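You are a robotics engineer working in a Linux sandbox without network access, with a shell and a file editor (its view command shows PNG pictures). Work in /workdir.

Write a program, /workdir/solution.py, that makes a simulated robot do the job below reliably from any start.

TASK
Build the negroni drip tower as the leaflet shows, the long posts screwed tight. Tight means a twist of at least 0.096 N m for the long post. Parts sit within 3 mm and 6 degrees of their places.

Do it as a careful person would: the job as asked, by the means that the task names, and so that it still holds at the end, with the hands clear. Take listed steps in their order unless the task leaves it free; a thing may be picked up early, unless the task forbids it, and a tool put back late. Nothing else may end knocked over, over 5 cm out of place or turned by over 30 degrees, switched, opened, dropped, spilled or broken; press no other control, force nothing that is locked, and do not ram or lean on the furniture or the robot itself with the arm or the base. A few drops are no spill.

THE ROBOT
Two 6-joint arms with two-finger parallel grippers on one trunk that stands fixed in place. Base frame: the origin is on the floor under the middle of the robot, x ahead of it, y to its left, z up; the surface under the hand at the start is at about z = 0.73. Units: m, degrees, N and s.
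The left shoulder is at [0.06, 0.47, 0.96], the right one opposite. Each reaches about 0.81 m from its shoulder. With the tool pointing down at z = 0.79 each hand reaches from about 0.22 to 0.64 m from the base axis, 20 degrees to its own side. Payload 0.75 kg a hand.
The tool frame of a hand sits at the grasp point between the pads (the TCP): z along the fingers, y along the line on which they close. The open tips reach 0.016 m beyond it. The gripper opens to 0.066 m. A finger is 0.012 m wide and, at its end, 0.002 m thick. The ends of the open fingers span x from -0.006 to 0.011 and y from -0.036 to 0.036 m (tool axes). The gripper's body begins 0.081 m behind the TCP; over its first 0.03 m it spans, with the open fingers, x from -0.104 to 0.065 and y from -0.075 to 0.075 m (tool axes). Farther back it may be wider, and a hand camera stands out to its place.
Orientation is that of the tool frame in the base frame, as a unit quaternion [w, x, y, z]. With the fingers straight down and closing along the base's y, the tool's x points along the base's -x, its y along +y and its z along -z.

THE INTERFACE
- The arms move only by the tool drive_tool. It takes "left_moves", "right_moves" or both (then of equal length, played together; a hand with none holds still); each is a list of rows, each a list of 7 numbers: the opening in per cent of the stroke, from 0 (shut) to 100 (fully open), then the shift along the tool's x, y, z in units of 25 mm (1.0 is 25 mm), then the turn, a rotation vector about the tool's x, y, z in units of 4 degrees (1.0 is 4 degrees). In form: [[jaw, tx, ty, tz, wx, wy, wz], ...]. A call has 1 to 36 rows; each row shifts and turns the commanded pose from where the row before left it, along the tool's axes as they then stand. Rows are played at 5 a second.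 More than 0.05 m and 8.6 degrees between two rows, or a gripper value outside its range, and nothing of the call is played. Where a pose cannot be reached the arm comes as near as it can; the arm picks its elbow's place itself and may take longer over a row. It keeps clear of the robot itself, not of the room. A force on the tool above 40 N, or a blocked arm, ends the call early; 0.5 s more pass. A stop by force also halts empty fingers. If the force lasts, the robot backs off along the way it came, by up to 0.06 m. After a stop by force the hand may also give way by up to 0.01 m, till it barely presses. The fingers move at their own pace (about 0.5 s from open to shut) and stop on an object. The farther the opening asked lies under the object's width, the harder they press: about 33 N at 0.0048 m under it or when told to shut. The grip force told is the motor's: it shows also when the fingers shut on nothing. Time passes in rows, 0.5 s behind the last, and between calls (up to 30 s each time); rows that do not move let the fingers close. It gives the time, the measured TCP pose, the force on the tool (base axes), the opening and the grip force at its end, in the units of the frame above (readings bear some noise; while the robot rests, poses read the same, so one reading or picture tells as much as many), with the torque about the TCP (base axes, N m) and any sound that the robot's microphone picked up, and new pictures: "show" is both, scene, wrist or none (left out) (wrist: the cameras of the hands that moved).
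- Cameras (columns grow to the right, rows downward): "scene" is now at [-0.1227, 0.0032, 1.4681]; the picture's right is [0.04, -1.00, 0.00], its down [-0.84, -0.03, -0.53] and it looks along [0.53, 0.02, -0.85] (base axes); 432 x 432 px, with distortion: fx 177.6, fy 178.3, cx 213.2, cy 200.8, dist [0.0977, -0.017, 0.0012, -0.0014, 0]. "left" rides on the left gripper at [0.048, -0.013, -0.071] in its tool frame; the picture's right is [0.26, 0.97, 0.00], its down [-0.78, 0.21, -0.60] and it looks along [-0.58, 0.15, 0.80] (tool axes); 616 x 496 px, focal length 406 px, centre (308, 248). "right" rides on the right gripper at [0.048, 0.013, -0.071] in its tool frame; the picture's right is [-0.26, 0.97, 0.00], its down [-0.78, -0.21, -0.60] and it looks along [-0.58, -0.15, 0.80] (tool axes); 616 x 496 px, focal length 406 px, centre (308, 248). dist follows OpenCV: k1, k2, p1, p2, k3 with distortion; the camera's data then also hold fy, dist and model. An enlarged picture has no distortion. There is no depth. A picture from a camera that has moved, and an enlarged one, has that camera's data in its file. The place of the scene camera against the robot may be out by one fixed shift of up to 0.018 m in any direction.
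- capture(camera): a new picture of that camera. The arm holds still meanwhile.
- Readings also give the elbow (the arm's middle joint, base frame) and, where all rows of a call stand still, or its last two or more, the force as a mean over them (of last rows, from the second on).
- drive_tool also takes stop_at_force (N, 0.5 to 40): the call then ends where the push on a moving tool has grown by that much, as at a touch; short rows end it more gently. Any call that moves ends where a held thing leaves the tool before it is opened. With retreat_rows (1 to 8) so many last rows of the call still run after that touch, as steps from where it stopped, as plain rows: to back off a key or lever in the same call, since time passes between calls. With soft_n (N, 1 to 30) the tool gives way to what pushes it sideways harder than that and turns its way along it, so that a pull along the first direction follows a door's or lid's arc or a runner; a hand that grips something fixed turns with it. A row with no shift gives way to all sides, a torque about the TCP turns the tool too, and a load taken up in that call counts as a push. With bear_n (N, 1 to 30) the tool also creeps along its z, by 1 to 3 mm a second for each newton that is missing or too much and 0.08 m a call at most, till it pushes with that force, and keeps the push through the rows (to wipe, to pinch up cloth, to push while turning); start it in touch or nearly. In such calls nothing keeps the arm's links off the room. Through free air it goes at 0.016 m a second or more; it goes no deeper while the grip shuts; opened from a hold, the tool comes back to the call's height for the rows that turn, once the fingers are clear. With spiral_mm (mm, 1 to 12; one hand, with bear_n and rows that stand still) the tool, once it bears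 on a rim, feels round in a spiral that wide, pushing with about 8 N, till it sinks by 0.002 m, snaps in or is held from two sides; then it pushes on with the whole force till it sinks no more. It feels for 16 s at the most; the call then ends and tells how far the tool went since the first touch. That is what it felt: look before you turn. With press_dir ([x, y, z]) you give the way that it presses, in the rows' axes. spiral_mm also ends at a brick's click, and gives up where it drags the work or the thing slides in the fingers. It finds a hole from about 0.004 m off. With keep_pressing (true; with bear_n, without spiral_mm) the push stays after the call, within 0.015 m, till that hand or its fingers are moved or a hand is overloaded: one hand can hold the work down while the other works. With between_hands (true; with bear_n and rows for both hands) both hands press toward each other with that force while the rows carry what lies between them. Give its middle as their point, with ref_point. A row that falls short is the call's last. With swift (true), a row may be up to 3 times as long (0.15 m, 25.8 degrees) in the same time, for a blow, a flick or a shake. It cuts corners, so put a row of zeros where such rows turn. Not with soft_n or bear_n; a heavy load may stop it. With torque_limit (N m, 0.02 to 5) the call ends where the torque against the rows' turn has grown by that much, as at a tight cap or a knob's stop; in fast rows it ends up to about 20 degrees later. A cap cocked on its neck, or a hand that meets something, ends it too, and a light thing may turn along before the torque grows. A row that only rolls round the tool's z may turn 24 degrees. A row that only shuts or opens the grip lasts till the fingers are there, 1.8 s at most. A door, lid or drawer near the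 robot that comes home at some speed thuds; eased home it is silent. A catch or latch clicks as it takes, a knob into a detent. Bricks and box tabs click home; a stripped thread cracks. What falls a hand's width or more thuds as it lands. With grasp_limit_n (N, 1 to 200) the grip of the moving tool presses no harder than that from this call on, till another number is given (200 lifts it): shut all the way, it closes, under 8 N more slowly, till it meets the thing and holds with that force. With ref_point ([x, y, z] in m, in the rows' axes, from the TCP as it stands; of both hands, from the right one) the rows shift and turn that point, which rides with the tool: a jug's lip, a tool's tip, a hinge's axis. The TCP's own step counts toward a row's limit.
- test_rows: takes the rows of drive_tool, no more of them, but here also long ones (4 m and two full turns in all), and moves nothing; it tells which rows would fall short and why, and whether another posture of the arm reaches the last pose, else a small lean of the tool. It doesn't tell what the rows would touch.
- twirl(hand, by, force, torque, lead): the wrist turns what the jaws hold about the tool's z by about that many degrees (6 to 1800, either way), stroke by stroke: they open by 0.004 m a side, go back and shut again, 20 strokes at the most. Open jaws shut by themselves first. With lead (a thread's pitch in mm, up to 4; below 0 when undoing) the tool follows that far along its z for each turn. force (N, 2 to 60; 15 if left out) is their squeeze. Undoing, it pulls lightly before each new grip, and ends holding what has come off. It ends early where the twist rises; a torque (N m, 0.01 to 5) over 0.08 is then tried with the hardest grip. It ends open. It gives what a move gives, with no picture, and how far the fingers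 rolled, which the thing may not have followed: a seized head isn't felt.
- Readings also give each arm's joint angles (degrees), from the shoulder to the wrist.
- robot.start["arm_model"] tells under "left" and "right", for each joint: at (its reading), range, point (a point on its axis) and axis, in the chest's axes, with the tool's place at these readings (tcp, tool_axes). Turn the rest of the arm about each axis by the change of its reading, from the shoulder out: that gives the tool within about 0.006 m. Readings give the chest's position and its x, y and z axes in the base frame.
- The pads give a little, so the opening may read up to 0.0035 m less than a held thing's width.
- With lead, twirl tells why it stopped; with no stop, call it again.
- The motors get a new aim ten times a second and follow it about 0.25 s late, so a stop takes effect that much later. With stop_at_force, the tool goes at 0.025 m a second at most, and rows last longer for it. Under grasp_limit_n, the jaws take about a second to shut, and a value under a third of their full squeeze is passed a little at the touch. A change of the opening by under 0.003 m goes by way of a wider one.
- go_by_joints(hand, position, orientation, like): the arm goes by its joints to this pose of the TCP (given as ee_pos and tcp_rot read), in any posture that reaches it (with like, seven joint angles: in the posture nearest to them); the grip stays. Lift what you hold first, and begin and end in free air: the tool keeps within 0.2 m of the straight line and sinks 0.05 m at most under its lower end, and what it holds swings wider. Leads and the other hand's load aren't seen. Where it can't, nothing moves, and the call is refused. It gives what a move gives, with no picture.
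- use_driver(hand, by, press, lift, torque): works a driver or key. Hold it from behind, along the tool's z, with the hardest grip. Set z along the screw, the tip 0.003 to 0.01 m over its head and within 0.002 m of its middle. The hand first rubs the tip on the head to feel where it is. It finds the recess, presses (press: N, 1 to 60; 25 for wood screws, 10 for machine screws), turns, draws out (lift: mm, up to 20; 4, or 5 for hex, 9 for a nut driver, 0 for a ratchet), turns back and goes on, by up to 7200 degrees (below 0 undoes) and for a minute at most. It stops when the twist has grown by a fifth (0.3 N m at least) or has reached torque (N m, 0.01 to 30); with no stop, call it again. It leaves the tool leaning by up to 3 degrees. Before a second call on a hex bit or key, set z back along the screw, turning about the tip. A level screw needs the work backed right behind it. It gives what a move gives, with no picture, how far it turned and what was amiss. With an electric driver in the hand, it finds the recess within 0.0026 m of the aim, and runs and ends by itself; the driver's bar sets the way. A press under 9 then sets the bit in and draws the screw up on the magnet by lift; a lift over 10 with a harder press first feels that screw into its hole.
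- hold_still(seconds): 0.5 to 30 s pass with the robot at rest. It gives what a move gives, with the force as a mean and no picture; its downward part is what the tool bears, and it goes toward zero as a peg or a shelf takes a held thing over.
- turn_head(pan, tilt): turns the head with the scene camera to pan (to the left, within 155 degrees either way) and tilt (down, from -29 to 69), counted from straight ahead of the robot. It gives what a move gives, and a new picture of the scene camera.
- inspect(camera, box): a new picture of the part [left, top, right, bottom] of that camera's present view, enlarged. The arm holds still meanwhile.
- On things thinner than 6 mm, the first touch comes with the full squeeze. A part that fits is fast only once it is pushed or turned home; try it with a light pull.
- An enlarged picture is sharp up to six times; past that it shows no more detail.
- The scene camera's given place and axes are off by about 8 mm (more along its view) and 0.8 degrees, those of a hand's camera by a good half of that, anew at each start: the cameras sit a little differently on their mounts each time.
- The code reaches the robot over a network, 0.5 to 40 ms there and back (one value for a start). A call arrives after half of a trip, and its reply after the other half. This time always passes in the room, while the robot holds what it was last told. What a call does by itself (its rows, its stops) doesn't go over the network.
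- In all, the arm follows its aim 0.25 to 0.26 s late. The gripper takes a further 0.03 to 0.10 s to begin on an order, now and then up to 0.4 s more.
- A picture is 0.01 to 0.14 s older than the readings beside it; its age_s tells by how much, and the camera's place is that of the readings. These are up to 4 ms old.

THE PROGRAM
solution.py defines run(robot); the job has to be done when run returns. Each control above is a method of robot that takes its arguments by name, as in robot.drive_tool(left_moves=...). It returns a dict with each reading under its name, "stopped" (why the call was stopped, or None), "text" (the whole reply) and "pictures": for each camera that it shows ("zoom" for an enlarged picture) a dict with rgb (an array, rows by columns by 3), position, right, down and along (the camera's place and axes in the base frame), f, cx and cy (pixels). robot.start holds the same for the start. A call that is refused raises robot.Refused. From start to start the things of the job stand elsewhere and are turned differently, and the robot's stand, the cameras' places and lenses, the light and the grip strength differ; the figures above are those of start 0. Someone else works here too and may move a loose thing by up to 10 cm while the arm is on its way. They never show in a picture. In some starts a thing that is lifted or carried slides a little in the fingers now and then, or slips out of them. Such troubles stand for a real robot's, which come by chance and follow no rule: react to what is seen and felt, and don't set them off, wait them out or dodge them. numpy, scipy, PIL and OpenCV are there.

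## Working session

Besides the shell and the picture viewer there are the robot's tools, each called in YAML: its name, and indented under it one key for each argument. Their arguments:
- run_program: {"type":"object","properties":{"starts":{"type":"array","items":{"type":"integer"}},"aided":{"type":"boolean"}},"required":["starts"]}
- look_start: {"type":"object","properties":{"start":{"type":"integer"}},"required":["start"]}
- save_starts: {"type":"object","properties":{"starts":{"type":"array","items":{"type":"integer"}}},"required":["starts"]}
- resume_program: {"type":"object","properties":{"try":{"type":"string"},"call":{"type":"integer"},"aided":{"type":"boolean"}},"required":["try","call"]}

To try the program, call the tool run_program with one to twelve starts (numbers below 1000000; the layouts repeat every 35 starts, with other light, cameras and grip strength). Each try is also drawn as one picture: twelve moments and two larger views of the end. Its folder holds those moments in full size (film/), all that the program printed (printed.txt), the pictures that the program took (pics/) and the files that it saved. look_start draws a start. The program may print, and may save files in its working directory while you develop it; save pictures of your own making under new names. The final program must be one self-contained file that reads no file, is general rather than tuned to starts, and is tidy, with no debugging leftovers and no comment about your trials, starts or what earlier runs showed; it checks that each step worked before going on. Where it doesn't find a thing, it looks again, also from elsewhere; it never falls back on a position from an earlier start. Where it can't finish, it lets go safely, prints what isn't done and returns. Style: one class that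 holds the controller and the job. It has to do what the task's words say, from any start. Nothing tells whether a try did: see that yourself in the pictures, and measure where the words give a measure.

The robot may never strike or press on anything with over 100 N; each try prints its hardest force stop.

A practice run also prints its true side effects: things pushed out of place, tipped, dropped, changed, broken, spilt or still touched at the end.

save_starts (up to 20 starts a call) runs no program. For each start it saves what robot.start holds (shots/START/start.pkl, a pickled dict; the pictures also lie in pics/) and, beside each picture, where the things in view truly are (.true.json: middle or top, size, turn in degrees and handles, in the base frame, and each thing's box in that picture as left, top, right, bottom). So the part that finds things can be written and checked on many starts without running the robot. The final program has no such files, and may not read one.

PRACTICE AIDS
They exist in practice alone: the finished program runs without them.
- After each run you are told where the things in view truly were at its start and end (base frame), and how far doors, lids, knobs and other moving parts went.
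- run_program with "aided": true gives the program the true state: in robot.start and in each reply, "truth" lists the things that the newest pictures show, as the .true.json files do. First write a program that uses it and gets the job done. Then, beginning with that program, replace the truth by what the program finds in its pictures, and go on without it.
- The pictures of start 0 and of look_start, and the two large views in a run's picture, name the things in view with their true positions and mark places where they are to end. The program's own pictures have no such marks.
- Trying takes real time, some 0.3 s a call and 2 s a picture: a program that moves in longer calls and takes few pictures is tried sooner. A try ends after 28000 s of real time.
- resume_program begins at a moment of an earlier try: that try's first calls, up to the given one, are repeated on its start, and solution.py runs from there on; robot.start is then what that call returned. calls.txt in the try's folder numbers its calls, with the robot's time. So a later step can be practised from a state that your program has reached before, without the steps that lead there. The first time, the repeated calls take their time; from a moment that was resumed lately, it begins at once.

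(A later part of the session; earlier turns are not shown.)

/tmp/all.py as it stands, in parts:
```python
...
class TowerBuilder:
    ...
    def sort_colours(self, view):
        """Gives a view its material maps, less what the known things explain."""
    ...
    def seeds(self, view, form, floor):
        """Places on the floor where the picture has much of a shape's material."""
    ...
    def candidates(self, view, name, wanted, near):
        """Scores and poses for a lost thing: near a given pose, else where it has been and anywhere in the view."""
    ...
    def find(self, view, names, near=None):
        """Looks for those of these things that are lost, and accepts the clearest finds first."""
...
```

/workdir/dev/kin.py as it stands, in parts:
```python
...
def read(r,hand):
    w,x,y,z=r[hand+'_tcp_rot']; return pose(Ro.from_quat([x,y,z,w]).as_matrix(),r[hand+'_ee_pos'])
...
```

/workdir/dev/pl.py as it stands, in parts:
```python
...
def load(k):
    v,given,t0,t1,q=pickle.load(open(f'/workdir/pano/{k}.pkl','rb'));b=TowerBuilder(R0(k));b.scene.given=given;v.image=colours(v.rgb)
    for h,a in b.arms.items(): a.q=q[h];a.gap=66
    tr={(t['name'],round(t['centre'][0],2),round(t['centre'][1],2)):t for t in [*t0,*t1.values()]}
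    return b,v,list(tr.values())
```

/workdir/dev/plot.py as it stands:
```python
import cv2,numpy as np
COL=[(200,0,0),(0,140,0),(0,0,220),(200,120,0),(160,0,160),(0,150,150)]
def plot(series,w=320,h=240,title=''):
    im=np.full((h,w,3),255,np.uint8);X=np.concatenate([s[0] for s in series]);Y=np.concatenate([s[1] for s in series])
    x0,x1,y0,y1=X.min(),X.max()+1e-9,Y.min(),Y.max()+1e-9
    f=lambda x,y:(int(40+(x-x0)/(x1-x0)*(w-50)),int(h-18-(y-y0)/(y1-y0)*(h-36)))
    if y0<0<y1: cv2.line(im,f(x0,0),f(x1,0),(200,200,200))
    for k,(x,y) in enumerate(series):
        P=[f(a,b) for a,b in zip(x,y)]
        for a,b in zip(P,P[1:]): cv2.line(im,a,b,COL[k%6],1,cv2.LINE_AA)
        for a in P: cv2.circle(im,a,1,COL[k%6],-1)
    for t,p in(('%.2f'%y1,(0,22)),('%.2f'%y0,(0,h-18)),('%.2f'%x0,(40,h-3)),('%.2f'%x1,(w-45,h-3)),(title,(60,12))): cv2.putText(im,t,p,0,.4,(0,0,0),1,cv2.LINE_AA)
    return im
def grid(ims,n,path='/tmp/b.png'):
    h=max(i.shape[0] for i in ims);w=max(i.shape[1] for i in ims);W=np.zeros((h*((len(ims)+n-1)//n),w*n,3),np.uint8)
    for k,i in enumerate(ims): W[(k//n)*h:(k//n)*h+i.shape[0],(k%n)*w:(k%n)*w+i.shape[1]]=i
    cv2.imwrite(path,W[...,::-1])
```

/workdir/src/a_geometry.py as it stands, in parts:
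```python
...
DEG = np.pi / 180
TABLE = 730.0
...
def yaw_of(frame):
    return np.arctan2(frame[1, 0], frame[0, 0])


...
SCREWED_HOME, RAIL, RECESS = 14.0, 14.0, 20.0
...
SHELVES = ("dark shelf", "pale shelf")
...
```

```bash
cd /workdir && cat src/f_plans.py src/g_job.py src/z_run.py
```

```text
    # ------------------------------------------------------------ planning ahead

    def seat_of(self, name):
        """A part's goal in the tower. The valve's knob has to face the label, and the shelves lie along the base."""
        x, z, depth = SEATS[name]
        yaws = [90 * self.label_side] if name == "valve" else range(0, 360, 15 if self.things[name].shape.round else 180)
        return Record(parent="base", depth=depth,
                      frames=[self.where("base") @ shift(x, 0, z) @ turn(2, yaw * DEG) for yaw in yaws])

    def waiting(self):
        """The parts that are not in the tower yet, in the leaflet's order."""
        return [name for name in SEATS if self.things[name].parent != "base"]

    def cost_later(self, name, start):
        """How hard a part's step will be from this pose, with the tower at its site and built up to that step."""
        state, waiting = self.saved(), self.waiting()
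        if self.site is not None:
            self.put("base", self.site, np.zeros(6))
        for earlier in waiting[:waiting.index(name)]:
            self.put(earlier, shift(SEATS[earlier][0], 0, SEATS[earlier][1]), np.zeros(6), "base")
        plan = self.plan_move(name, start, self.seat_of(name))
        self.restore(state)
        return plan.cost if plan else np.inf

    def over_post(self, hand, base, x):
        """The tool pose at which a hand grips the long post at x from above, at the start of a stroke."""
        q = self.joints_at(hand, shift(*apply(base, (x, 0, SCREWED_HOME + 115))) @ turn(1, np.pi))
        return self.locate_tool(hand, np.append(q[:5], -SIDE[hand] * STROKE / 2))[0]

    def screwing_hand(self, base, x):
        """How awkward it is to screw in the post at x, and the better hand for it."""
        options = []
        for hand in SIDE:
            tool = self.over_post(hand, base, x)
            if norm((tool[:3, 3] - apply(base, (x, 0, 0)))[:2]) < 1:
                options.append((self.strain(hand, tool @ turn(2, STROKE / 2), LIFT)[0], hand))
        return min(options, default=(np.inf, None))

    def swept_by(self, start, end):
        """The room that the base takes up on a straight way between two poses."""
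        outline = SHAPES["base"].body.points * (1, 1, 8)
        return hull(np.vstack([apply(start, outline), apply(end, outline)]))

    def clouds(self, names):
        return {name: surround([cloud(apply(self.where(name), self.things[name].shape.points))]) for name in names}

    def in_the_way(self, site, clouds):
        """Those of the things that would come too near the base on its way to a site, or there."""
        base = self.where("base")
        bodies = self.swept_by(base, base), self.swept_by(base, site), self.swept_by(site, site)
        gaps = {name: [body_gaps(body, np.eye(4), around)[0] for body in bodies] for name, around in clouds.items()}
        return [name for name, (now, on_the_way, there) in gaps.items()
                if on_the_way < min(now - 1, 11) or there < min(14, now + 14 * (norm(site - base).max() > 1))]

    def choose_site(self):
        """Chooses where to drag the base, so that the arms reach all of the tower and few parts have to make room."""
        base, options = self.where("base"), []
        fixed = [name for name in self.known() if name in (*FIXTURES, *SHELVES, *RACKED)]
        fixed, loose = self.clouds(fixed), self.clouds(self.known(but=["base", *fixed]))
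        for x, y in [base[:2, 3], *itertools.product(range(260, 530, 14), range(-200, 220, 14))]:
            site = pose(base[:3, :3], (x, y, base[2, 3]))
            cost = sum(self.screwing_hand(site, hole)[0] for hole in (-SPAN, SPAN))
            if cost < np.inf and self.over_table(apply(site, SHAPES["base"].body.points)).min() > 6:
                if not self.in_the_way(site, fixed):
                    cost += sum((max(0, from_shoulder(hand, site[:3, 3])[0] - 540) / 45) ** 2 for hand in SIDE)
                    options.append((cost + 1.2 * len(self.in_the_way(site, loose)) + (norm(site - base).max() > 1), site))
        best, tried = (np.inf, None), []
        for cost, self.site in sorted(options, key=lambda option: option[0]):
            if cost < best[0] and len(tried) < 25 and all(norm(self.site - other).max() > 18 for other in tried):
                tried.append(self.site)
                for name in ("pale shelf", "dark shelf", *RACKED):
                    if cost < best[0]:
                        cost += min(self.cost_later(name, self.where(name)), 25) / (1 if name in SHELVES else 3)
                best = min(best, (cost, self.site), key=lambda option: option[0])
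        self.site = best[1]
        if self.site is None:
            raise Failure("there is no place for the tower within reach")

    def free_spots(self, name):
        """Places on the table where a part could wait, the handiest first."""
        form, base = self.things[name].shape, self.where("base")
        site = base if self.site is None else self.site
        bodies = [(self.things[other].shape.body, inverse(self.where(other))) for other in self.known(but=[name])]
        bodies.append((self.swept_by(base, site), np.eye(4)))
        spots = np.array(list(itertools.product(range(240, 660, 12), range(-640, 600, 12), [TABLE])))
        probes = spots[:, None] + UP * np.array([8, 22, 45, 75])[:, None]
        room = np.min([(apply(back, probes) @ body.planes[:, :3].T + body.planes[:, 3]).max(2).min(1)
                       for body, back in bodies], axis=0) - norm(form.points[:, :2]).max()
        reaches = [from_shoulder(hand, spots)[0] for hand in SIDE if from_shoulder(hand, self.where(name)[:3, 3])[0] < 770]
        costs = (np.min([np.square((reach - 430) / 90) for reach in reaches or [0 * room]], axis=0)
                 + np.square(np.maximum(45 - room, 0) / 18) + np.square(np.maximum(200 - norm(spots - site[:3, 3]), 0) / 60)
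                 + np.square(np.maximum(110 - self.over_table(spots), 0) / 45))
        chosen = []
        for k in np.argsort(costs):
            if room[k] > 14 and len(chosen) < 24 and all(norm(spots[k] - spots[other]) > 55 for other in chosen):
                if self.over_table(spots[k]) > form.radius + 15:
                    chosen.append(k)
        return spots[chosen]

    def plan_relocation(self, name):
        """The cost and the goal of the best move to a spot from which the part's own step is possible."""
        form, now = self.things[name].shape, self.where(name)
        upright = tilt_of(now) < 15 * DEG
        best = np.inf, None
        for tilt in [0] if upright else [0, *(tilt for tilt in leanings(form.pieces[0].profile) if tilt < 2.2)]:
            any_yaw = form.round and tilt == 0 and name != "valve"
            for count, spot in enumerate(self.free_spots(name)):
                if best[0] < 6 + 2 * count:
                    return best
                frames = [shift(*spot) @ resting(form, tilt, yaw * DEG) for yaw in range(0, 360, 15)]
                if not self.plan_move(name, now, Record(parent=None, depth=0, frames=frames)):
                    continue
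                for choice in [frames] if any_yaw else [[frame] for frame in frames[::3]]:
                    goal = Record(parent=None, depth=0, frames=choice)
                    plan = self.plan_move(name, now, goal)
                    if plan and plan.cost < best[0]:
                        best = min(best, (plan.cost + self.cost_later(name, choice[0]), goal), key=lambda option: option[0])
        return best

    def resting_on(self, name):
        """The waiting parts that stand on this one."""
        bottoms = {other: apply(self.where(other), self.things[other].shape.points)[:, 2].min() for other in self.waiting()}
        return [other for other, bottom in bottoms.items()
                if bottom > bottoms[name] + 7 and self.nearness(other, self.where(other), [name]) < 3.5]

    # ------------------------------------------------------------ the job

    def place(self, name, goal):
        """Sets a held thing into its goal and lets go of it. Gives the view after that."""
        hand = self.things[name].parent
        seat = self.hover(name, goal)
        for attempt in range(7):
            aside = 1.6 * (attempt > 1) * np.array([np.cos(2.4 * attempt), np.sin(2.4 * attempt)])
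            swing = (8 if self.things[name].shape.round else 0.8) * DEG * (attempt > 0 or name not in ON_VALVE)
            height = self.lower(name, goal, seat, aside, swing)
            if height < (3 if goal.parent else 4):
                if not goal.parent:
                    seat[:2, 3] = self.where(name)[:2, 3]
                self.release(hand, goal.parent, seat)
                return self.hand_view(hand)
            self.slide(hand, shift(z=goal.depth + 16 - height) @ self.where(hand), free=False)
        raise Failure(f"the {name} does not go into its place")

    def set_aside(self, name, goal):
        """Sets a held thing on the table and makes sure how it lies."""
        view = self.place(name, goal)
        self.doubt(name, [1 * DEG, 1 * DEG, 4 * DEG, 2, 2, 0.3])
        if (self.study(view, [name])[name] or 0.0) < 0.7 or tilt_of(self.where(name)) > 15 * DEG:
            self.examine(name)
        if self.things[name].lost:
            self.miss(name)

    def relocate(self, name, worth=np.inf):
        """Moves a part to a free spot, if that and its step from there cost less than this. Gives whether it did."""
        for other in self.resting_on(name):
            self.relocate(other)
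        cost, goal = self.plan_relocation(name)
        if cost >= worth:
            return False
        plan = self.plan_move(name, self.where(name), goal)
        self.pick(name, plan.hand, plan.grasp)
        self.set_aside(name, goal)
        return True

    def free_up(self, name):
        """Moves away the nearest loose neighbour that can be moved. Gives whether there was one."""
        loose = [other for other in self.waiting() if other not in (name, *SHELVES, *RACKED)]
        gaps = {other: self.nearness(name, self.where(name), [other]) for other in loose}
        return any(self.relocate(other) for other in sorted(loose, key=gaps.get) if gaps[other] < 70)

    def plan_hook(self):
        """The hand, and its tool pose against the base's position, that drags the base to its site most easily."""
        base, best = self.where("base"), (np.inf, None, None)
        for hand in SIDE:
            around = self.surroundings(hand, but=["base"], parked=True)
            bearing = from_shoulder(hand, base[:3, 3])[1]
            for lean, swing, roll in itertools.product((0, 10, 20, 30, 38, 45), (0, -15, 15, -30, 30), (0, 90, -90, 180)):
                if lean <= (45, 10, 25)[abs(roll) // 90] and (lean or not swing) and (abs(roll) != 90 or not lean):
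                    hook = (turn(2, bearing + swing * DEG) @ shift(z=RECESS + 5 * np.sin(lean * DEG))
                            @ turn(1, np.pi - lean * DEG) @ turn(2, roll * DEG) @ shift(-PAD_X, 0, -PAD_TIP))
                    stops = [self.strain(hand, shift(*between(base, self.site, part)[:3, 3]) @ hook, LIFT)
                             for part in np.linspace(0, 1, 5)]
                    cost = (lean / 28) ** 2 + sum(strain for strain, _ in stops) / 3
                    if cost < best[0]:
                        cost += sum(self.crowding(hand, readings, 52, around) for _, readings in stops) / 3
                        best = min(best, (cost, hand, hook), key=lambda option: option[0])
        if best[1] is None:
            raise Failure("the base cannot be dragged")
        return best[1:]

    def drag(self):
        """Spreads the fingers in the base's recess and pulls the base to its site."""
        hand, hook = self.plan_hook()
        arm = self.arms[hand]

        def tool(height):
            return shift(*self.where("base")[:3, 3] + height * UP) @ hook

        self.park(OTHER[hand])
        arm.jaw = 40
        self.travel(hand, self.joints_at(hand, tool(45)))
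        self.look_before(hand, "base")
        self.slide(hand, tool(12), pace=6)
        self.settle(hand, tool(11), tolerance=1.2)
        aim = tool(-3)
        self.slide(hand, aim, pace=3, free=False)
        self.set_jaw(hand, OPEN)
        start, share = self.where(hand)[:3, 3], 1.0
        way = self.site[:3, 3] - self.where("base")[:3, 3]
        for _ in range(4 if arm.gap < 60 else 0):
            rest = (start + way - self.where(hand)[:3, 3]) * (1, 1, 0)
            if norm(rest) > 4:
                aim, last = shift(*share * rest) @ aim, aim
                self.follow(hand, self.line(hand, last, aim, 8), free=False)
                share = 0.8
        self.follow(hand, [arm.q], free=False)
        moved = (self.where(hand)[:3, 3] - start) * (1, 1, 0)
        self.put("base", shift(*moved) @ self.where("base"), [0, 0, 6 * DEG, 4, 4, 0])
        self.set_jaw(hand, 40)
        self.slide(hand, shift(z=55) @ self.where(hand), free=False)
        view = self.look_at(self.where("base")[None, :3, 3], lambda way: way[2], "base", (260, 320))
        if (self.observe(view, ["base"])["base"] or 0.0) < 0.42:
            self.miss("base")

    def bring_base(self):
        """Brings the base to where both arms can work on it, moving aside what is in its way."""
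        self.choose_site()
        for _ in range(3):
            if norm(self.site[:3, 3] - self.where("base")[:3, 3]) > 12:
                for name in self.in_the_way(self.site, self.clouds(self.waiting())):
                    if not (self.relocate(name) or self.free_up(name) and self.relocate(name)):
                        raise Failure(f"the {name} cannot be moved out of the base's way")
                self.drag()
        self.site = self.where("base")

    def look_ahead(self, names):
        """Moves those of the parts that the growing tower would put out of reach. Gives those still awkward."""
        awkward = []
        for name in [name for name in self.waiting() if name in names]:
            cost = self.cost_later(name, self.where(name))
            if cost > AWKWARD and name not in (*SHELVES, *RACKED) and not self.relocate(name, worth=cost - 6):
                awkward += [name] if cost == np.inf else []
        return awkward

    def misfit(self, name):
        """How far a part is from its seat; 1 is as much as will do."""
        x, z, _ = SEATS[name]
        error = inverse(self.where("base") @ shift(x, 0, z)) @ self.where(name)
        yaw = (wrap(yaw_of(error) - 90 * DEG * self.label_side) if name == "valve"
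               else 0 if self.things[name].shape.round else wrap(yaw_of(error), np.pi))
        loose = 3 if self.things[name].kind == "long post" else 1
        return max(norm(error[:2, 3]) / 2.5, abs(error[2, 3]) / 2.5 / loose, tilt_of(error) / (4 * DEG) / loose,
                   abs(yaw) / (4 * DEG))

    def check_seat(self, name, view):
        """Makes sure that a part sits in its seat, with a second look where the first leaves a doubt."""
        thing, seat = self.things[name], self.things[name].frame
        for second in (False, True):
            if second:
                facing = self.where(name)[:3, 0] * (name == "valve")
                view = self.look_at(apply(self.where(name), thing.shape.inside[:12]),
                                    lambda way: 0.3 * way @ facing - abs(way[2] - 0.7), name)
            spin = 4 * DEG if name == "valve" else 0
            self.put(name, seat, [1.5 * DEG, 1.5 * DEG, spin, 0.8, 0.8, 2.0], "base")
            seen = (self.check_tower(view)[name] or 0.0) >= 0.42
            if seen and self.misfit(name) < 1:
                break
        if not seen:
            self.miss(name)
        if self.misfit(name) >= 1 and thing.reseated < 2:
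            thing.reseated += 1
            self.put(name, self.where(name), [1 * DEG, 1 * DEG, spin, 1, 1, 1])
        else:
            self.put(name, seat, [0.3 * DEG, 0.3 * DEG, spin / 2, 0.4, 0.4, 0.2], "base")

    def install(self, name):
        """Takes a part to its seat, after moving what hinders that."""
        for other in self.resting_on(name):
            self.relocate(other)
        for _ in range(4):
            plan = self.plan_move(name, self.where(name), self.seat_of(name))
            if plan:
                self.pick(name, plan.hand, plan.grasp)
                return self.check_seat(name, self.place(name, self.seat_of(name)))
            if not self.relocate(name) and not self.free_up(name):
                break
        raise Failure(f"there is no way to bring the {name} to its place")

    def roll(self, hand, angle):
        """Turns the wrist, clockwise seen from above and sinking a little. Gives the twist that it then bears."""
        arm = self.arms[hand]
        angles = np.linspace(0, angle, int(abs(angle) / (23 * DEG)) + 2)[1:]
        self.drive(hand, [shift(z=-0.4 * part) @ arm.command @ turn(2, part) for part in angles])
        return -arm.torque @ arm.read[:3, 2]

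    def twist_post(self, hand):
        """Turns a gripped post till the stroke ends or the pads slip. Gives the twist at which they slip."""
        while (rest := STROKE / 2 - SIDE[hand] * self.arms[hand].q[5]) > 8 * DEG:
            if self.roll(hand, min(rest, 45 * DEG)) > 0.1:
                twists = [self.roll(hand, 3 * DEG) for _ in range(5)]
                if np.mean(twists) > 0.11:
                    return np.mean(twists[1:] + [self.roll(hand, 2 * DEG) for _ in range(2)])
        return 0.0

    def screw_in(self, name):
        """Turns a long post home in strokes, till the pads slip on it with well over the twist asked for."""
        x = SEATS[name][0]
        hand = self.screwing_hand(self.where("base"), x)[1]
        if hand is None:
            raise Failure(f"the {name} is out of reach")
        arm, squeeze = self.arms[hand], 20.0

        def height_left():
            self.doubt(name, [0.4 * DEG, 0.4 * DEG, 0, 0.2, 0.2, 1.5], pivot=(x, 0, RECESS))
            self.doubt("base", [0, 0, 1 * DEG, 1, 1, 0])
            self.check_tower(self.hand_view(hand))
            return self.grasp_of(name)[2, 3] - SCREWED_HOME

        self.park(OTHER[hand])
        arm.jaw = 38
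        self.travel(hand, self.joints_at(hand, self.over_post(hand, self.where("base"), x) @ shift(z=-BACK)))
        for count in range(15):
            height_left()
            tool = self.over_post(hand, self.where("base"), x)
            if count == 0:
                self.slide(hand, tool, pace=8)
            self.settle(hand, tool, tolerance=0.9, tries=3)
            arm.jaw = 0
            self.drive(hand, [arm.command] * 3, grasp_limit_n=squeeze)
            if arm.gap < 14:
                self.miss(name)
            twist = self.twist_post(hand)
            arm.jaw = 38
            self.drive(hand, [arm.command] * 2, grasp_limit_n=200)
            if twist > TIGHT and height_left() < 2.5:
                self.put(name, shift(x, 0, SCREWED_HOME), [0.1 * DEG, 0.1 * DEG, 0, 0.15, 0.15, 0.15], "base")
                self.things[name].tight = True
                self.slide(hand, self.where(hand) @ shift(z=-BACK), free=False)
                return
            if 0 < twist <= TIGHT or count > 8:
                squeeze += 4
            self.roll(hand, -SIDE[hand] * arm.q[5] - STROKE / 2)
        raise Failure(f"the {name} does not get tight")

    def undone(self):
        return [name for name in SEATS if self.things[name].parent != "base"
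                or self.things[name].kind == "long post" and not self.things[name].tight]

    def work(self):
        """Takes stock, and does all that is still to do."""
        self.survey()
        if self.label_side is None:
            self.find_label()
        for name in self.waiting():
            if self.misfit(name) < 1:
                self.put(name, inverse(self.where("base")) @ self.where(name), np.zeros(6), "base")
                self.doubt(name, [0.3 * DEG, 0.3 * DEG, 0, 0.4, 0.4, 0.4])
        if len(self.waiting()) == len(SEATS):
            self.bring_base()
        self.site, awkward = self.where("base"), self.waiting()
        while self.undone():
            name = self.undone()[0]
            awkward = self.look_ahead(awkward)
            if name in self.waiting():
                self.install(name)
            else:
                self.screw_in(name)

    def put_down(self, name):
        """Sets a held thing down on the table, upright if it can be."""
        form, hand = self.things[name].shape, self.things[name].parent
        around, grasp = self.surroundings(hand), inverse(self.grasp_of(name))
        for tilt in [0, *(leanings(form.pieces[0].profile) if form.round else ())]:
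            for spot in self.free_spots(name):
                frames = [shift(*spot) @ resting(form, tilt, yaw * DEG) for yaw in range(0, 360, 15)]
                goal = Record(parent=None, depth=0, frames=frames)
                if self.plan_place(hand, name, grasp, goal, around)[0] < 30:
                    return self.set_aside(name, goal)
        raise Failure(f"there is no place to put the {name} down")

    def withdraw(self):
        """After a trouble: sees what the hands still hold, sets it down and gets them clear."""
        self.take(self.robot.hold_still(seconds=0.5))
        for hand, arm in self.arms.items():
            if arm.held and arm.gap < self.things[arm.held].shape.grip[0] - 6:
                self.lose(arm.held)
                arm.held = None
            if np.abs(arm.q - PARKED).max() > 4 * DEG:
                self.renew_command(hand)
                if not arm.held:
                    arm.jaw = min(arm.gap + 12, OPEN) if arm.gap < arm.jaw + 3 else min(arm.gap + 16, OPEN)
                    self.drive(hand, [arm.command] * 3, grasp_limit_n=200)
                tool = self.where(hand)
                away = shift(z=LIFT) @ tool if arm.held else tool @ shift(z=-BACK)
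                if self.gaps(hand, arm.q, arm.gap, self.surroundings(hand), self.load(hand)).min() < 10:
                    self.slide(hand, away, pace=7, free=False)
            if arm.held:
                self.put_down(arm.held)
            self.park(hand)

    def build(self):
        """Does the job, taking stock anew after each trouble."""
        trouble = None
        for _ in range(MOST_TROUBLES):
            try:
                if trouble:
                    self.withdraw()
                self.work()
                self.withdraw()
                print("The tower is built.")
                return
            except (Failure, self.robot.Refused) as error:
                trouble = error
        try:
            self.withdraw()
        except (Failure, self.robot.Refused) as error:
            print("The hands are not clear:", error)
        print(f"Not done: {', '.join(self.undone())} ({trouble})")


def run(robot):
    TowerBuilder(robot).build()
```

```bash
cd /workdir && cat dev/hooks.py && cat dev/s2.py && cat dev/lg.sh && cat dev/vl.py && cat dev/ed.py && cat dev/ov.py
```

```text
# ======== dev hooks
import pickle,time,traceback,os
cv2.setNumThreads(1);MOST_TROUBLES=4
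np.set_printoptions(precision=2,suppress=True,linewidth=220)
KIND={'tower base':'base','copper funnel':'funnel','infusion chamber':'chamber','peel basket':'basket','drip spreader':'spreader','drip valve':'valve','reservoir lid':'lid'}
LOG=open('log.txt','w')
def say(*a):
    print(*a,file=LOG,flush=True)
class Spy:
    def __init__(s,r):
        s.r=r;s.start=r.start;s.Refused=r.Refused;s.n=0;s.last=r.start;s.truth=[];s.note(r.start);s.pics=0
    def note(s,rep):
        for t in rep.get('truth') or ():
            t=dict(t,kind=KIND.get(t['name'],t['name']),c=1e3*np.array(t['centre']),n=s.n)
            twin=t['kind'] in('finial','long post','short post')
            old=[o for o in s.truth if o['kind']==t['kind']]
            if twin and len(old)==2: old=[min(old,key=lambda o:(o['n']==s.n,norm(o['c']-t['c'])>3,o['n'],norm(o['c']-t['c'])))]
            elif twin: old=[o for o in old if norm(o['c']-t['c'])<3]
            s.truth=[o for o in s.truth if not any(o is x for x in old)]+[t]
    def __getattr__(s,k):
        f=getattr(s.r,k)
        def g(**kw):
            rep=f(**kw);s.n+=1;s.last=rep;s.pics+=bool(rep.get('pictures'))
            extra=[l for l in rep['text'].split('\n') if not l.startswith(('left_','right_','chest','head','time_s'))]
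            if rep.get('stopped') or any(w in ' '.join(extra) for w in('sound','heard','short','thud','crack')): say('  CALL',s.n,k,'|',rep.get('stopped'),'|',' | '.join(extra)[:400])
            s.note(rep)
            return rep
        return g
def draw(b,view,names,gamma=.7,zoom=1):
    im=cv2.resize((255*(view.rgb/255.)**gamma).astype(np.uint8),None,fx=zoom,fy=zoom,interpolation=cv2.INTER_CUBIC)
    for n in names:
        o=b.outline(view,n)
        if len(o.points)==0: continue
        for u,bd in zip(b.trace(view,o).pixels,o.looks): cv2.circle(im,tuple(((u+.5)*zoom*16-8).astype(int)),11,[(0,255,255),(255,0,255),(255,255,0)][bd],-1,cv2.LINE_AA,4)
    return im
def calstr(b):
    return '\n'.join(f"{h} off {b.mean[a.offsets]/DEG} stand {b.mean[a.stand[:2]]/DEG} {b.mean[a.stand[3:]]} mount {b.mean[a.mount[:3]]/DEG} {b.mean[a.mount[3:]]}" for h,a in b.arms.items())+f"\nscene {b.mean[b.scene.mount[:3]]/DEG} {b.mean[b.scene.mount[3:]]}"
def ps(T): return f"[{T[0,3]:.1f} {T[1,3]:.1f} {T[2,3]:.1f} y{yaw_of(T)/DEG:.0f} t{tilt_of(T)/DEG:.1f}]"
def middle(b,n):
    f=b.things[n].shape;return apply(b.where(n),f.centre*(0,0,1) if f.round else f.centre)
def versus(b,n):
    c=middle(b,n);ts=[t for t in b.robot.truth if t['kind']==b.things[n].kind]
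    if not ts: return f'{n} {ps(b.where(n))}'
    t=min(ts,key=lambda t:norm(t['c']-c));y=f" dyaw{wrap(yaw_of(b.where(n))-t['yaw']*DEG,np.pi)/DEG:.1f}" if n=='valve' or not b.things[n].shape.round else ''
    return f"{n} {np.round(c).astype(int)} err{np.round(c-t['c']).astype(int)} t{tilt_of(b.where(n))/DEG:.0f}/{t['tilt']}{y}"+(' (old)' if t['n']<b.robot.n-1 else '')+(' LOST' if b.things[n].lost else '')
def snapshot(b,tag):
    os.makedirs('st',exist_ok=True)
    d={k:v for k,v in b.__dict__.items() if k not in('robot','things')}
    d['things']={n:Record(**{k:v for k,v in t.__dict__.items() if k!='shape'}) for n,t in b.things.items()}
    pickle.dump(d,open(f'st/{b.robot.n:04d}_{tag}.pkl','wb'))
def reload(b,path):
    import glob;path=glob.glob('/workdir/runs/'+path)[0];b.robot.n=int(os.path.basename(path)[:4])
    d=pickle.load(open(path,'rb'));b.__dict__.update(d)
    for t in b.things.values(): t.shape=SHAPES[t.kind]
class Dev(TowerBuilder):
    def observe(s,view,names,*a,**k):
        old={n:s.where(n) for n in names}
        r=super().observe(view,names,*a,**k);seen=[n for n in r if r[n] is not None]
        if seen:
            say('  see',s.robot.n,view.camera,' '.join(f"{n.replace(' ','')[:10]}:{r[n]:.2f}/{norm(s.where(n)[:3,3]-old[n][:3,3]):.1f}" for n in seen))
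        return r
    def follow(s,hand,path,free=True):
        super().follow(hand,path,free);a=s.arms[hand];T=links(hand,path[-1])[-1]
        say('  go',s.robot.n,hand[0],len(path),'q',np.round(path[-1]/DEG).astype(int),'err',a.read[:3,3]-T[:3,3],'%.2f'%(norm(rotation_between(a.read,T))/DEG),'F',a.force,'gap %.1f'%a.gap)
    def keep(s,view,tag=''):
        os.makedirs('vw',exist_ok=True);m,c,t=s.saved()
        pickle.dump((Record(camera=view.camera,png=cv2.imencode('.jpg',view.rgb[...,::-1],[1,97,cv2.IMWRITE_JPEG_SAMPLING_FACTOR,0x111111])[1],jpg=True,f=view.f,centre=view.centre),m,c.astype(np.float32),{n:Record(**{k:v for k,v in x.__dict__.items() if k!='shape'}) for n,x in t.items()},s.arms,Record(mount=s.scene.mount,given=s.scene.given),s.table_rays),open(f'vw/{s.robot.n:04d}{tag}.pkl','wb'))
    def drive(s,hand,commands,**k):
        if getattr(Dev,'pending',None): s.keep_after()
        return super().drive(hand,commands,**k)
    def keep_after(s):
        n,Dev.pending=Dev.pending,None;m,c,t=s.saved()
        pickle.dump((m,{n:Record(**{k:v for k,v in x.__dict__.items() if k!='shape'}) for n,x in t.items()}),open(f'vw/after{n:04d}.pkl','wb'))
    def hand_view(s,hand):
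        v=super().hand_view(hand);s.keep(v);Dev.pending=s.robot.n;return v
    def scene_view(s,point):
        if getattr(Dev,'pending',None): s.keep_after()
        v=super().scene_view(point);s.keep(v);Dev.pending=s.robot.n;return v
    def panorama(s):
        v=super().panorama();s.keep(v,'_pano');Dev.pending=s.robot.n;return v
    def roll(s,hand,angle):
        r=super().roll(hand,angle);say('  go roll %.0f twist %.3f sq %.0f'%(angle/DEG,r,s.arms[hand].squeeze));return r
def traced(name,snap=False):
    f=getattr(TowerBuilder,name)
    def g(s,*a,**k):
        if snap: snapshot(s,name)
        t=time.process_time();args=[x for x in a if isinstance(x,(str,int,float))];ind='' if snap else '  '
        if snap: say(f'{name}{args} call {s.robot.n} t={s.robot.last.get("time_s")} cpu={t:.0f}')
        try: r=f(s,*a,**k)
        except (Failure,s.robot.Refused) as e:
            if not getattr(e,'told',0): say(f'!! call {s.robot.n} {name}{args}',type(e).__name__,e,[x.name for x in traceback.extract_tb(e.__traceback__) if x.name!='g']);e.told=1
            raise
        if name=='pick': say('  held',a[1],'tilt',round(180-tilt_of(a[2])/DEG),'gap %.1f'%s.arms[a[1]].gap)
        elif name=='examine': say('  ex',s.robot.n,versus(s,a[0]))
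        elif name=='check_seat': say('  seat',s.robot.n,versus(s,a[0]))
        elif name=='drag': say('  dragged',versus(s,'base'),'site',ps(s.site))
        elif name=='choose_site': say('  site',ps(s.where('base')),ps(s.site))
        elif name=='find_label': say('  label',s.label_side,versus(s,'base'));say(calstr(s))
        elif name=='misfit':
            if .7<r<5: say('  misfit',a[0],'%.2f'%r,ps(inverse(s.where('base')@shift(SEATS[a[0]][0],0,SEATS[a[0]][1]))@s.where(a[0])))
        elif name=='check_grip':
            if r: say('  slid',s.robot.n,a[1],ps(inverse(s.grasp_of(a[1]))))
        elif name=='twist_post':
            if r: say('  twist %.3f'%r,ps(s.where('base')))
        elif name=='lower': say('  lower',s.robot.n,a[0],'%.1f'%r)
        elif name=='find_all': say('  find_all',s.robot.n,'missing',s.missing())
        return r
    setattr(Dev,name,g)
for _n in 'work withdraw relocate drag install screw_in put_down scan'.split(): traced(_n,True)
for _n in 'twist_post check_grip lower pick examine check_seat choose_site find_label misfit find_all'.split(): traced(_n)

def photo(b,tag,point,half=36):
    p=b.robot.capture(camera='scene')['pictures']['scene'];v=b.view_of('scene',p);u=project(v,b.locate_camera('scene')[0],np.array(point,float))
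    u=np.clip(u,half,431-half).astype(int);z=b.robot.inspect(camera='scene',box=[int(x) for x in (*(u-half),*(u+half))])['pictures']['zoom']
    cv2.imwrite(f'{tag}.png',z['rgb'][...,::-1]);return b.view_of('scene',z)
def finish(b,t0):
    snapshot(b,'end');say(calstr(b));say('END calls',b.robot.n,'pics',b.robot.pics,'cpu %.0f'%time.process_time(),'wall %.0f'%(time.time()-t0),'undone',b.undone())
    photo(b,'tower',b.where('base')[:3,3]+(0,0,150),62)
    B=[t for t in b.robot.truth if t['kind']=='base']
    if B:
        F=shift(*B[0]['c']-(0,0,13))@turn(2,B[0]['yaw']*DEG);out=[]
        for t in b.robot.truth:
            ns=[n for n in SEATS if b.things[n].kind==t['kind']]
            if ns:
                e=min((apply(inverse(F),t['c'])-(SEATS[n][0],0,SCREWED_HOME*(t['kind']=='long post') or SEATS[n][1])-b.things[n].shape.centre*(0,0,1) for n in ns),key=norm)
                y=wrap((t['yaw']-B[0]['yaw']-90*(t['kind']=='valve'))*DEG,np.pi)/DEG if t['kind'] in('valve',*SHELVES) else 0
                if norm(e)>1.6 or t['tilt']>1 or abs(y)>1.5: out.append(f"{t['kind']}{np.round(e).astype(int)} t{t['tilt']} y{y:.0f}"+'(old)'*(t['n']<b.robot.n-2))
        say('OFF',out)
exec(open('/workdir/dev/pl.py').read())
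for k in map(int,sys.argv[1:]):
    b,v,tr=load(k);t=time.time();b.sort_colours(v);b.find_all(v);dt=time.time()-t
    C=lambda n:apply(b.where(n),b.things[n].shape.centre*(0,0,1) if b.things[n].shape.round else b.things[n].shape.centre)
    pairs=[]
    for x in tr:
        kd=KIND.get(x['name'],x['name']);ns=[n for n in b.known() if b.things[n].kind==kd]
        if ns: n=min(ns,key=lambda n:norm(C(n)-1e3*np.array(x['centre'])));pairs.append((n,C(n),1e3*np.array(x['centre']),x))
    A=np.array([np.r_[p[1][:2],1] for p in pairs]);B=np.array([p[2][:2] for p in pairs]);w=np.ones(len(A))
    for _ in range(9): M=np.linalg.lstsq(A*w[:,None],B*w[:,None],rcond=None)[0];e=norm(A@M-B);w=1/(1+e/2)
    bad=[f"{p[0]}:{d:.0f}mm t{tilt_of(b.where(p[0]))/DEG:.0f}/{p[3]['tilt']}" for p,d in zip(pairs,e) if d>4 or abs(tilt_of(b.where(p[0]))/DEG-p[3]['tilt'])>6]
    print(k,'%.0fs'%dt,'LOST',[n for n in b.things if b.things[n].lost],'BAD',bad,'low',{n:round(float(t.score),2) for n,t in b.things.items() if getattr(t,'score',1)<.5},flush=True)
    cv2.imwrite(f'/tmp/f{k}.png',draw(b,v,b.known())[...,::-1]);pickle.dump((b.saved(),b.table_rays),open(f'/workdir/pano/f{k}.pkl','wb'))
#!/bin/bash
grep -v "^  go\|^  see" /workdir/runs/$1*/log.txt | cut -c1-${2:-170}
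import sys;sys.path.insert(0,'/workdir/dev')
exec(open('/workdir/dev/lib.py').read())
class R0:
    def __init__(s): s.start=pickle.load(open('/workdir/shots/0/start.pkl','rb'))
def vload(pat,after=False):
    f=sorted(glob.glob('/workdir/runs/'+pat))[0];v,m,c,t,arms,scene,to=pickle.load(open(f,'rb'))
    b=TowerBuilder(R0());v.rgb=cv2.imdecode(v.png,1);v.rgb=v.rgb[...,::-1].copy() if getattr(v,'jpg',0) else v.rgb;c=c.astype(float);v.image=colours(v.rgb)
    for x in t.values(): x.shape=SHAPES[x.kind]
    b.restore((m,c,t));b.arms=arms;b.scene=scene
    b.table_rays=to;b.label_side=-1
    if after:
        m,t=pickle.load(open(os.path.dirname(f)+'/after'+os.path.basename(f)[:4]+'.pkl','rb'))
        for x in t.values(): x.shape=SHAPES[x.kind]
        b.restore((m,c,t))
    return b,v
import os
def ps(T): return f"[{T[0,3]:.1f} {T[1,3]:.1f} {T[2,3]:.1f} y{yaw_of(T)/DEG:.0f} t{tilt_of(T)/DEG:.1f}]"
def crop(b,v,im,name,half=130,zoom=1):
    u=project(v,b.locate_camera(v.camera)[0],apply(b.where(name),b.things[name].shape.centre))*zoom
    return cv2.getRectSubPix(im,(2*half,2*half),tuple(map(float,u)))
def sload(pat):
    f=sorted(glob.glob('/workdir/runs/'+pat))[0];b=TowerBuilder(R0());b.__dict__.update(pickle.load(open(f,'rb')))
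    for t in b.things.values(): t.shape=SHAPES[t.kind]
    for a in b.arms.values():
        if len(a.stand)==3: a.stand=np.r_[b.new_state([0,0,0]),a.stand]
    return b
def who(b,hand,q,jaw,n=None,load=()):
    R=[];B=b.bodies(hand,q,jaw);B+=[(body,B[2][1]@f) for body,f in load]
    for k,(body,frame) in enumerate(B):
        x,_,z=apply(frame,body.points).T
        R.append((round((z-TABLE).min()),k,'table'));R.append((round(np.maximum(z-PLATE_TOP,x-PLATE_FRONT).min()),k,'plate'))
        for m,c in b.clouds([m for m in b.known(but=[n]) if b.things[m].parent!=hand]).items(): R.append((round(body_gaps(body,frame,c)[0]),k,m))
    return sorted(R)[:2]
def best_grasps(b,n,top=4):
    R=[]
    for hand in SIDE:
        ar=b.surroundings(hand,but=[n],parked=True)
        for cost,key,g in b.grasps(n,b.where(n)):
            T=b.where(n)@g;qs=[b.joints_at(hand,F) for F in (T,shift(z=LIFT)@T,T@shift(z=-BACK))];room=min(joint_room(q) for q in qs)/DEG
            if room>-6 and abs(qs[0][3])<1.3 and T[2,2]<-.2 and abs(T[2,1])<.35:
                G=[b.gaps(hand,q,b.opening_for(n),ar).min() for q in qs];R.append((min(room+2,min(G)-4),round(room,1),hand,key,np.round(qs[0]/DEG),np.round(G),qs[int(np.argmin(G))]))
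    for r in sorted(R,key=lambda r:-r[0])[:top]: print('  ',*r[1:-1],who(b,r[2],r[-1],b.opening_for(n),n))
def sub(f,a,b,n=1):
    f=f if '/' in f else __import__('glob').glob(f'/workdir/src/{f}_*.py')[0]
    s=open(f).read();assert s.count(a)>=1,(f,a);assert n==0 or s.count(a)==1,('many',f,a);open(f,'w').write(s.replace(a,b))
def cut(f,a,b,new):
    "replace from the start of a up to (not including) b"
    f=f if '/' in f else __import__('glob').glob(f'/workdir/src/{f}_*.py')[0]
    s=open(f).read();i=s.index(a);j=s.index(b,i+1) if b else len(s);open(f,'w').write(s[:i]+new+s[j:])
# ov.py RUN_START call[b] ... : overlays after (or b: before) the fit -> /tmp/b.png
exec(open('/workdir/dev/vl.py').read())
from plot import grid
ims=[]
for k in sys.argv[2:]:
    b,v=vload(f"{sys.argv[1]}/vw/{int(k.rstrip('br')):04d}*.pkl",k[-1] not in 'br')
    im=draw(b,v,[n for n in b.known() if b.in_view(v,n) and k[-1]!='r']);cv2.putText(im,k,(5,18),0,.6,(255,255,0),2);ims.append(im)
grid(ims,3 if len(ims)!=4 else 2)
```

```bash
cd /workdir && cat dev/pl.py dev/lib.py && cat > /tmp/q.py <<'E'
exec(open('/workdir/dev/pl.py').read())
b,v,tr=load(15);b.sort_colours(v)
for x in tr:
    if 'shelf' in x['name'] or 'base' in x['name']: print(x['name'],x['centre'],x['yaw'])
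b.find(v,['leaflet'])
for n in ('base',*SHELVES):
    print(n,[np.round(s) for s in b.seeds(v,b.things[n].shape,TABLE+RAIL)])
    print([(round(s,2),np.round(f[:3,3]),round(yaw_of(f)/DEG)) for s,_,f in b.candidates(v,n,1,None)])
E
OMP_NUM_THREADS=1 python3 /tmp/q.py
```

```text
import sys;sys.path.insert(0,'/workdir/dev')
exec(open('/workdir/dev/lib.py').read())
import types;sys.modules['types'].SimpleNamespace=Record
class R0:
    def __init__(s,k): s.start=pickle.load(open(f'/workdir/shots/{k}/start.pkl','rb'))
def load(k):
    v,given,t0,t1,q=pickle.load(open(f'/workdir/pano/{k}.pkl','rb'));b=TowerBuilder(R0(k));b.scene.given=given;v.image=colours(v.rgb)
    for h,a in b.arms.items(): a.q=q[h];a.gap=66
    tr={(t['name'],round(t['centre'][0],2),round(t['centre'][1],2)):t for t in [*t0,*t1.values()]}
    return b,v,list(tr.values())
import glob,pickle,sys,time,json
for _f in sorted(glob.glob('/workdir/src/[a-z]_*.py')): pass
exec(compile(''.join(open(f).read() for f in sorted(glob.glob('/workdir/src/[a-y]_*.py'))),'/tmp/all.py','exec'))
open('/tmp/all.py','w').write(''.join(open(f).read() for f in sorted(glob.glob('/workdir/src/[a-y]_*.py'))))
from plot import grid,plot
np.set_printoptions(precision=2,suppress=True,linewidth=220)
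KIND={'tower base':'base','copper funnel':'funnel','infusion chamber':'chamber','peel basket':'basket','drip spreader':'spreader','drip valve':'valve','reservoir lid':'lid'}
def truthposes(truth):
    out={};n={}
    for t in truth:
        k=KIND.get(t['name'],t['name'])
        if k not in SHAPES: continue
        name=k
        if k in('long post','short post','finial'): n[k]=n.get(k,0)+1;name=f'{k} {n[k]}'
        T=shift(t['centre'][0]*1e3,t['centre'][1]*1e3,t['foot_top_z'][0]*1e3)@turn(2,t['yaw']*DEG)
        if k=='valve': T=T@turn(2,-np.pi/2)@shift(-5.5)
        out[name]=T
    return out
def draw(b,view,names,gamma=.7,zoom=1):
    im=cv2.resize((255*(view.rgb/255.)**gamma).astype(np.uint8),None,fx=zoom,fy=zoom,interpolation=cv2.INTER_CUBIC)
    for n in names:
        o=b.outline(view,n)
        if len(o.points)==0: continue
        for u,bd in zip(b.trace(view,o).pixels,o.looks): cv2.circle(im,tuple(((u+.5)*zoom*16-8).astype(int)),13,[(0,255,255),(255,0,255),(255,255,0)][bd],-1,cv2.LINE_AA,4)
    return im
def calstr(b):
    return '\n'.join(f"{h} off {b.mean[a.offsets]/DEG} stand {b.mean[a.stand[:2]]/DEG} {b.mean[a.stand[3:]]} mount {b.mean[a.mount[:3]]/DEG} {b.mean[a.mount[3:]]}" for h,a in b.arms.items())+f"\nscene {b.mean[b.scene.mount[:3]]/DEG} {b.mean[b.scene.mount[3:]]}"
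tower base [0.386, 0.028, 0.743] -94.0
dark shelf [0.243, 0.248, 0.749] -87.0
pale shelf [0.343, 0.254, 0.749] -87.0
base [array([373.,  42., 744.]), array([376., -54., 744.]), array([376., 138., 744.]), array([460.,  84., 744.]), array([289.,  -6., 744.]), array([247., 246., 744.])]
[(np.float32(1.13), array([385.,  38., 730.]), 87), (np.float32(0.39), array([382.,   2., 730.]), 87)]
dark shelf [array([385.,  48., 744.]), array([388., -27., 744.]), array([388., 123., 744.]), array([319.,  12., 744.]), array([454.,  78., 744.]), array([319.,  90., 744.])]
[(np.float32(0.47), array([418.,  21., 744.]), 87), (np.float32(0.4), array([343.,  24., 744.]), 81), (np.float32(0.42), array([419.,  54., 744.]), 87)]
pale shelf [array([ 481., -351.,  744.]), array([ 481., -264.,  744.]), array([331., 264., 744.]), array([523., 288., 744.]), array([493., 357., 744.]), array([ 409., -375.,  744.])]
[(np.float32(0.39), array([ 475., -273.,  744.]), 93), (np.float32(1.01), array([340., 264., 744.]), 93), (np.float32(0.43), array([532., 276., 744.]), 114), (np.float32(0.39), array([508., 333., 744.]), 114)]
```

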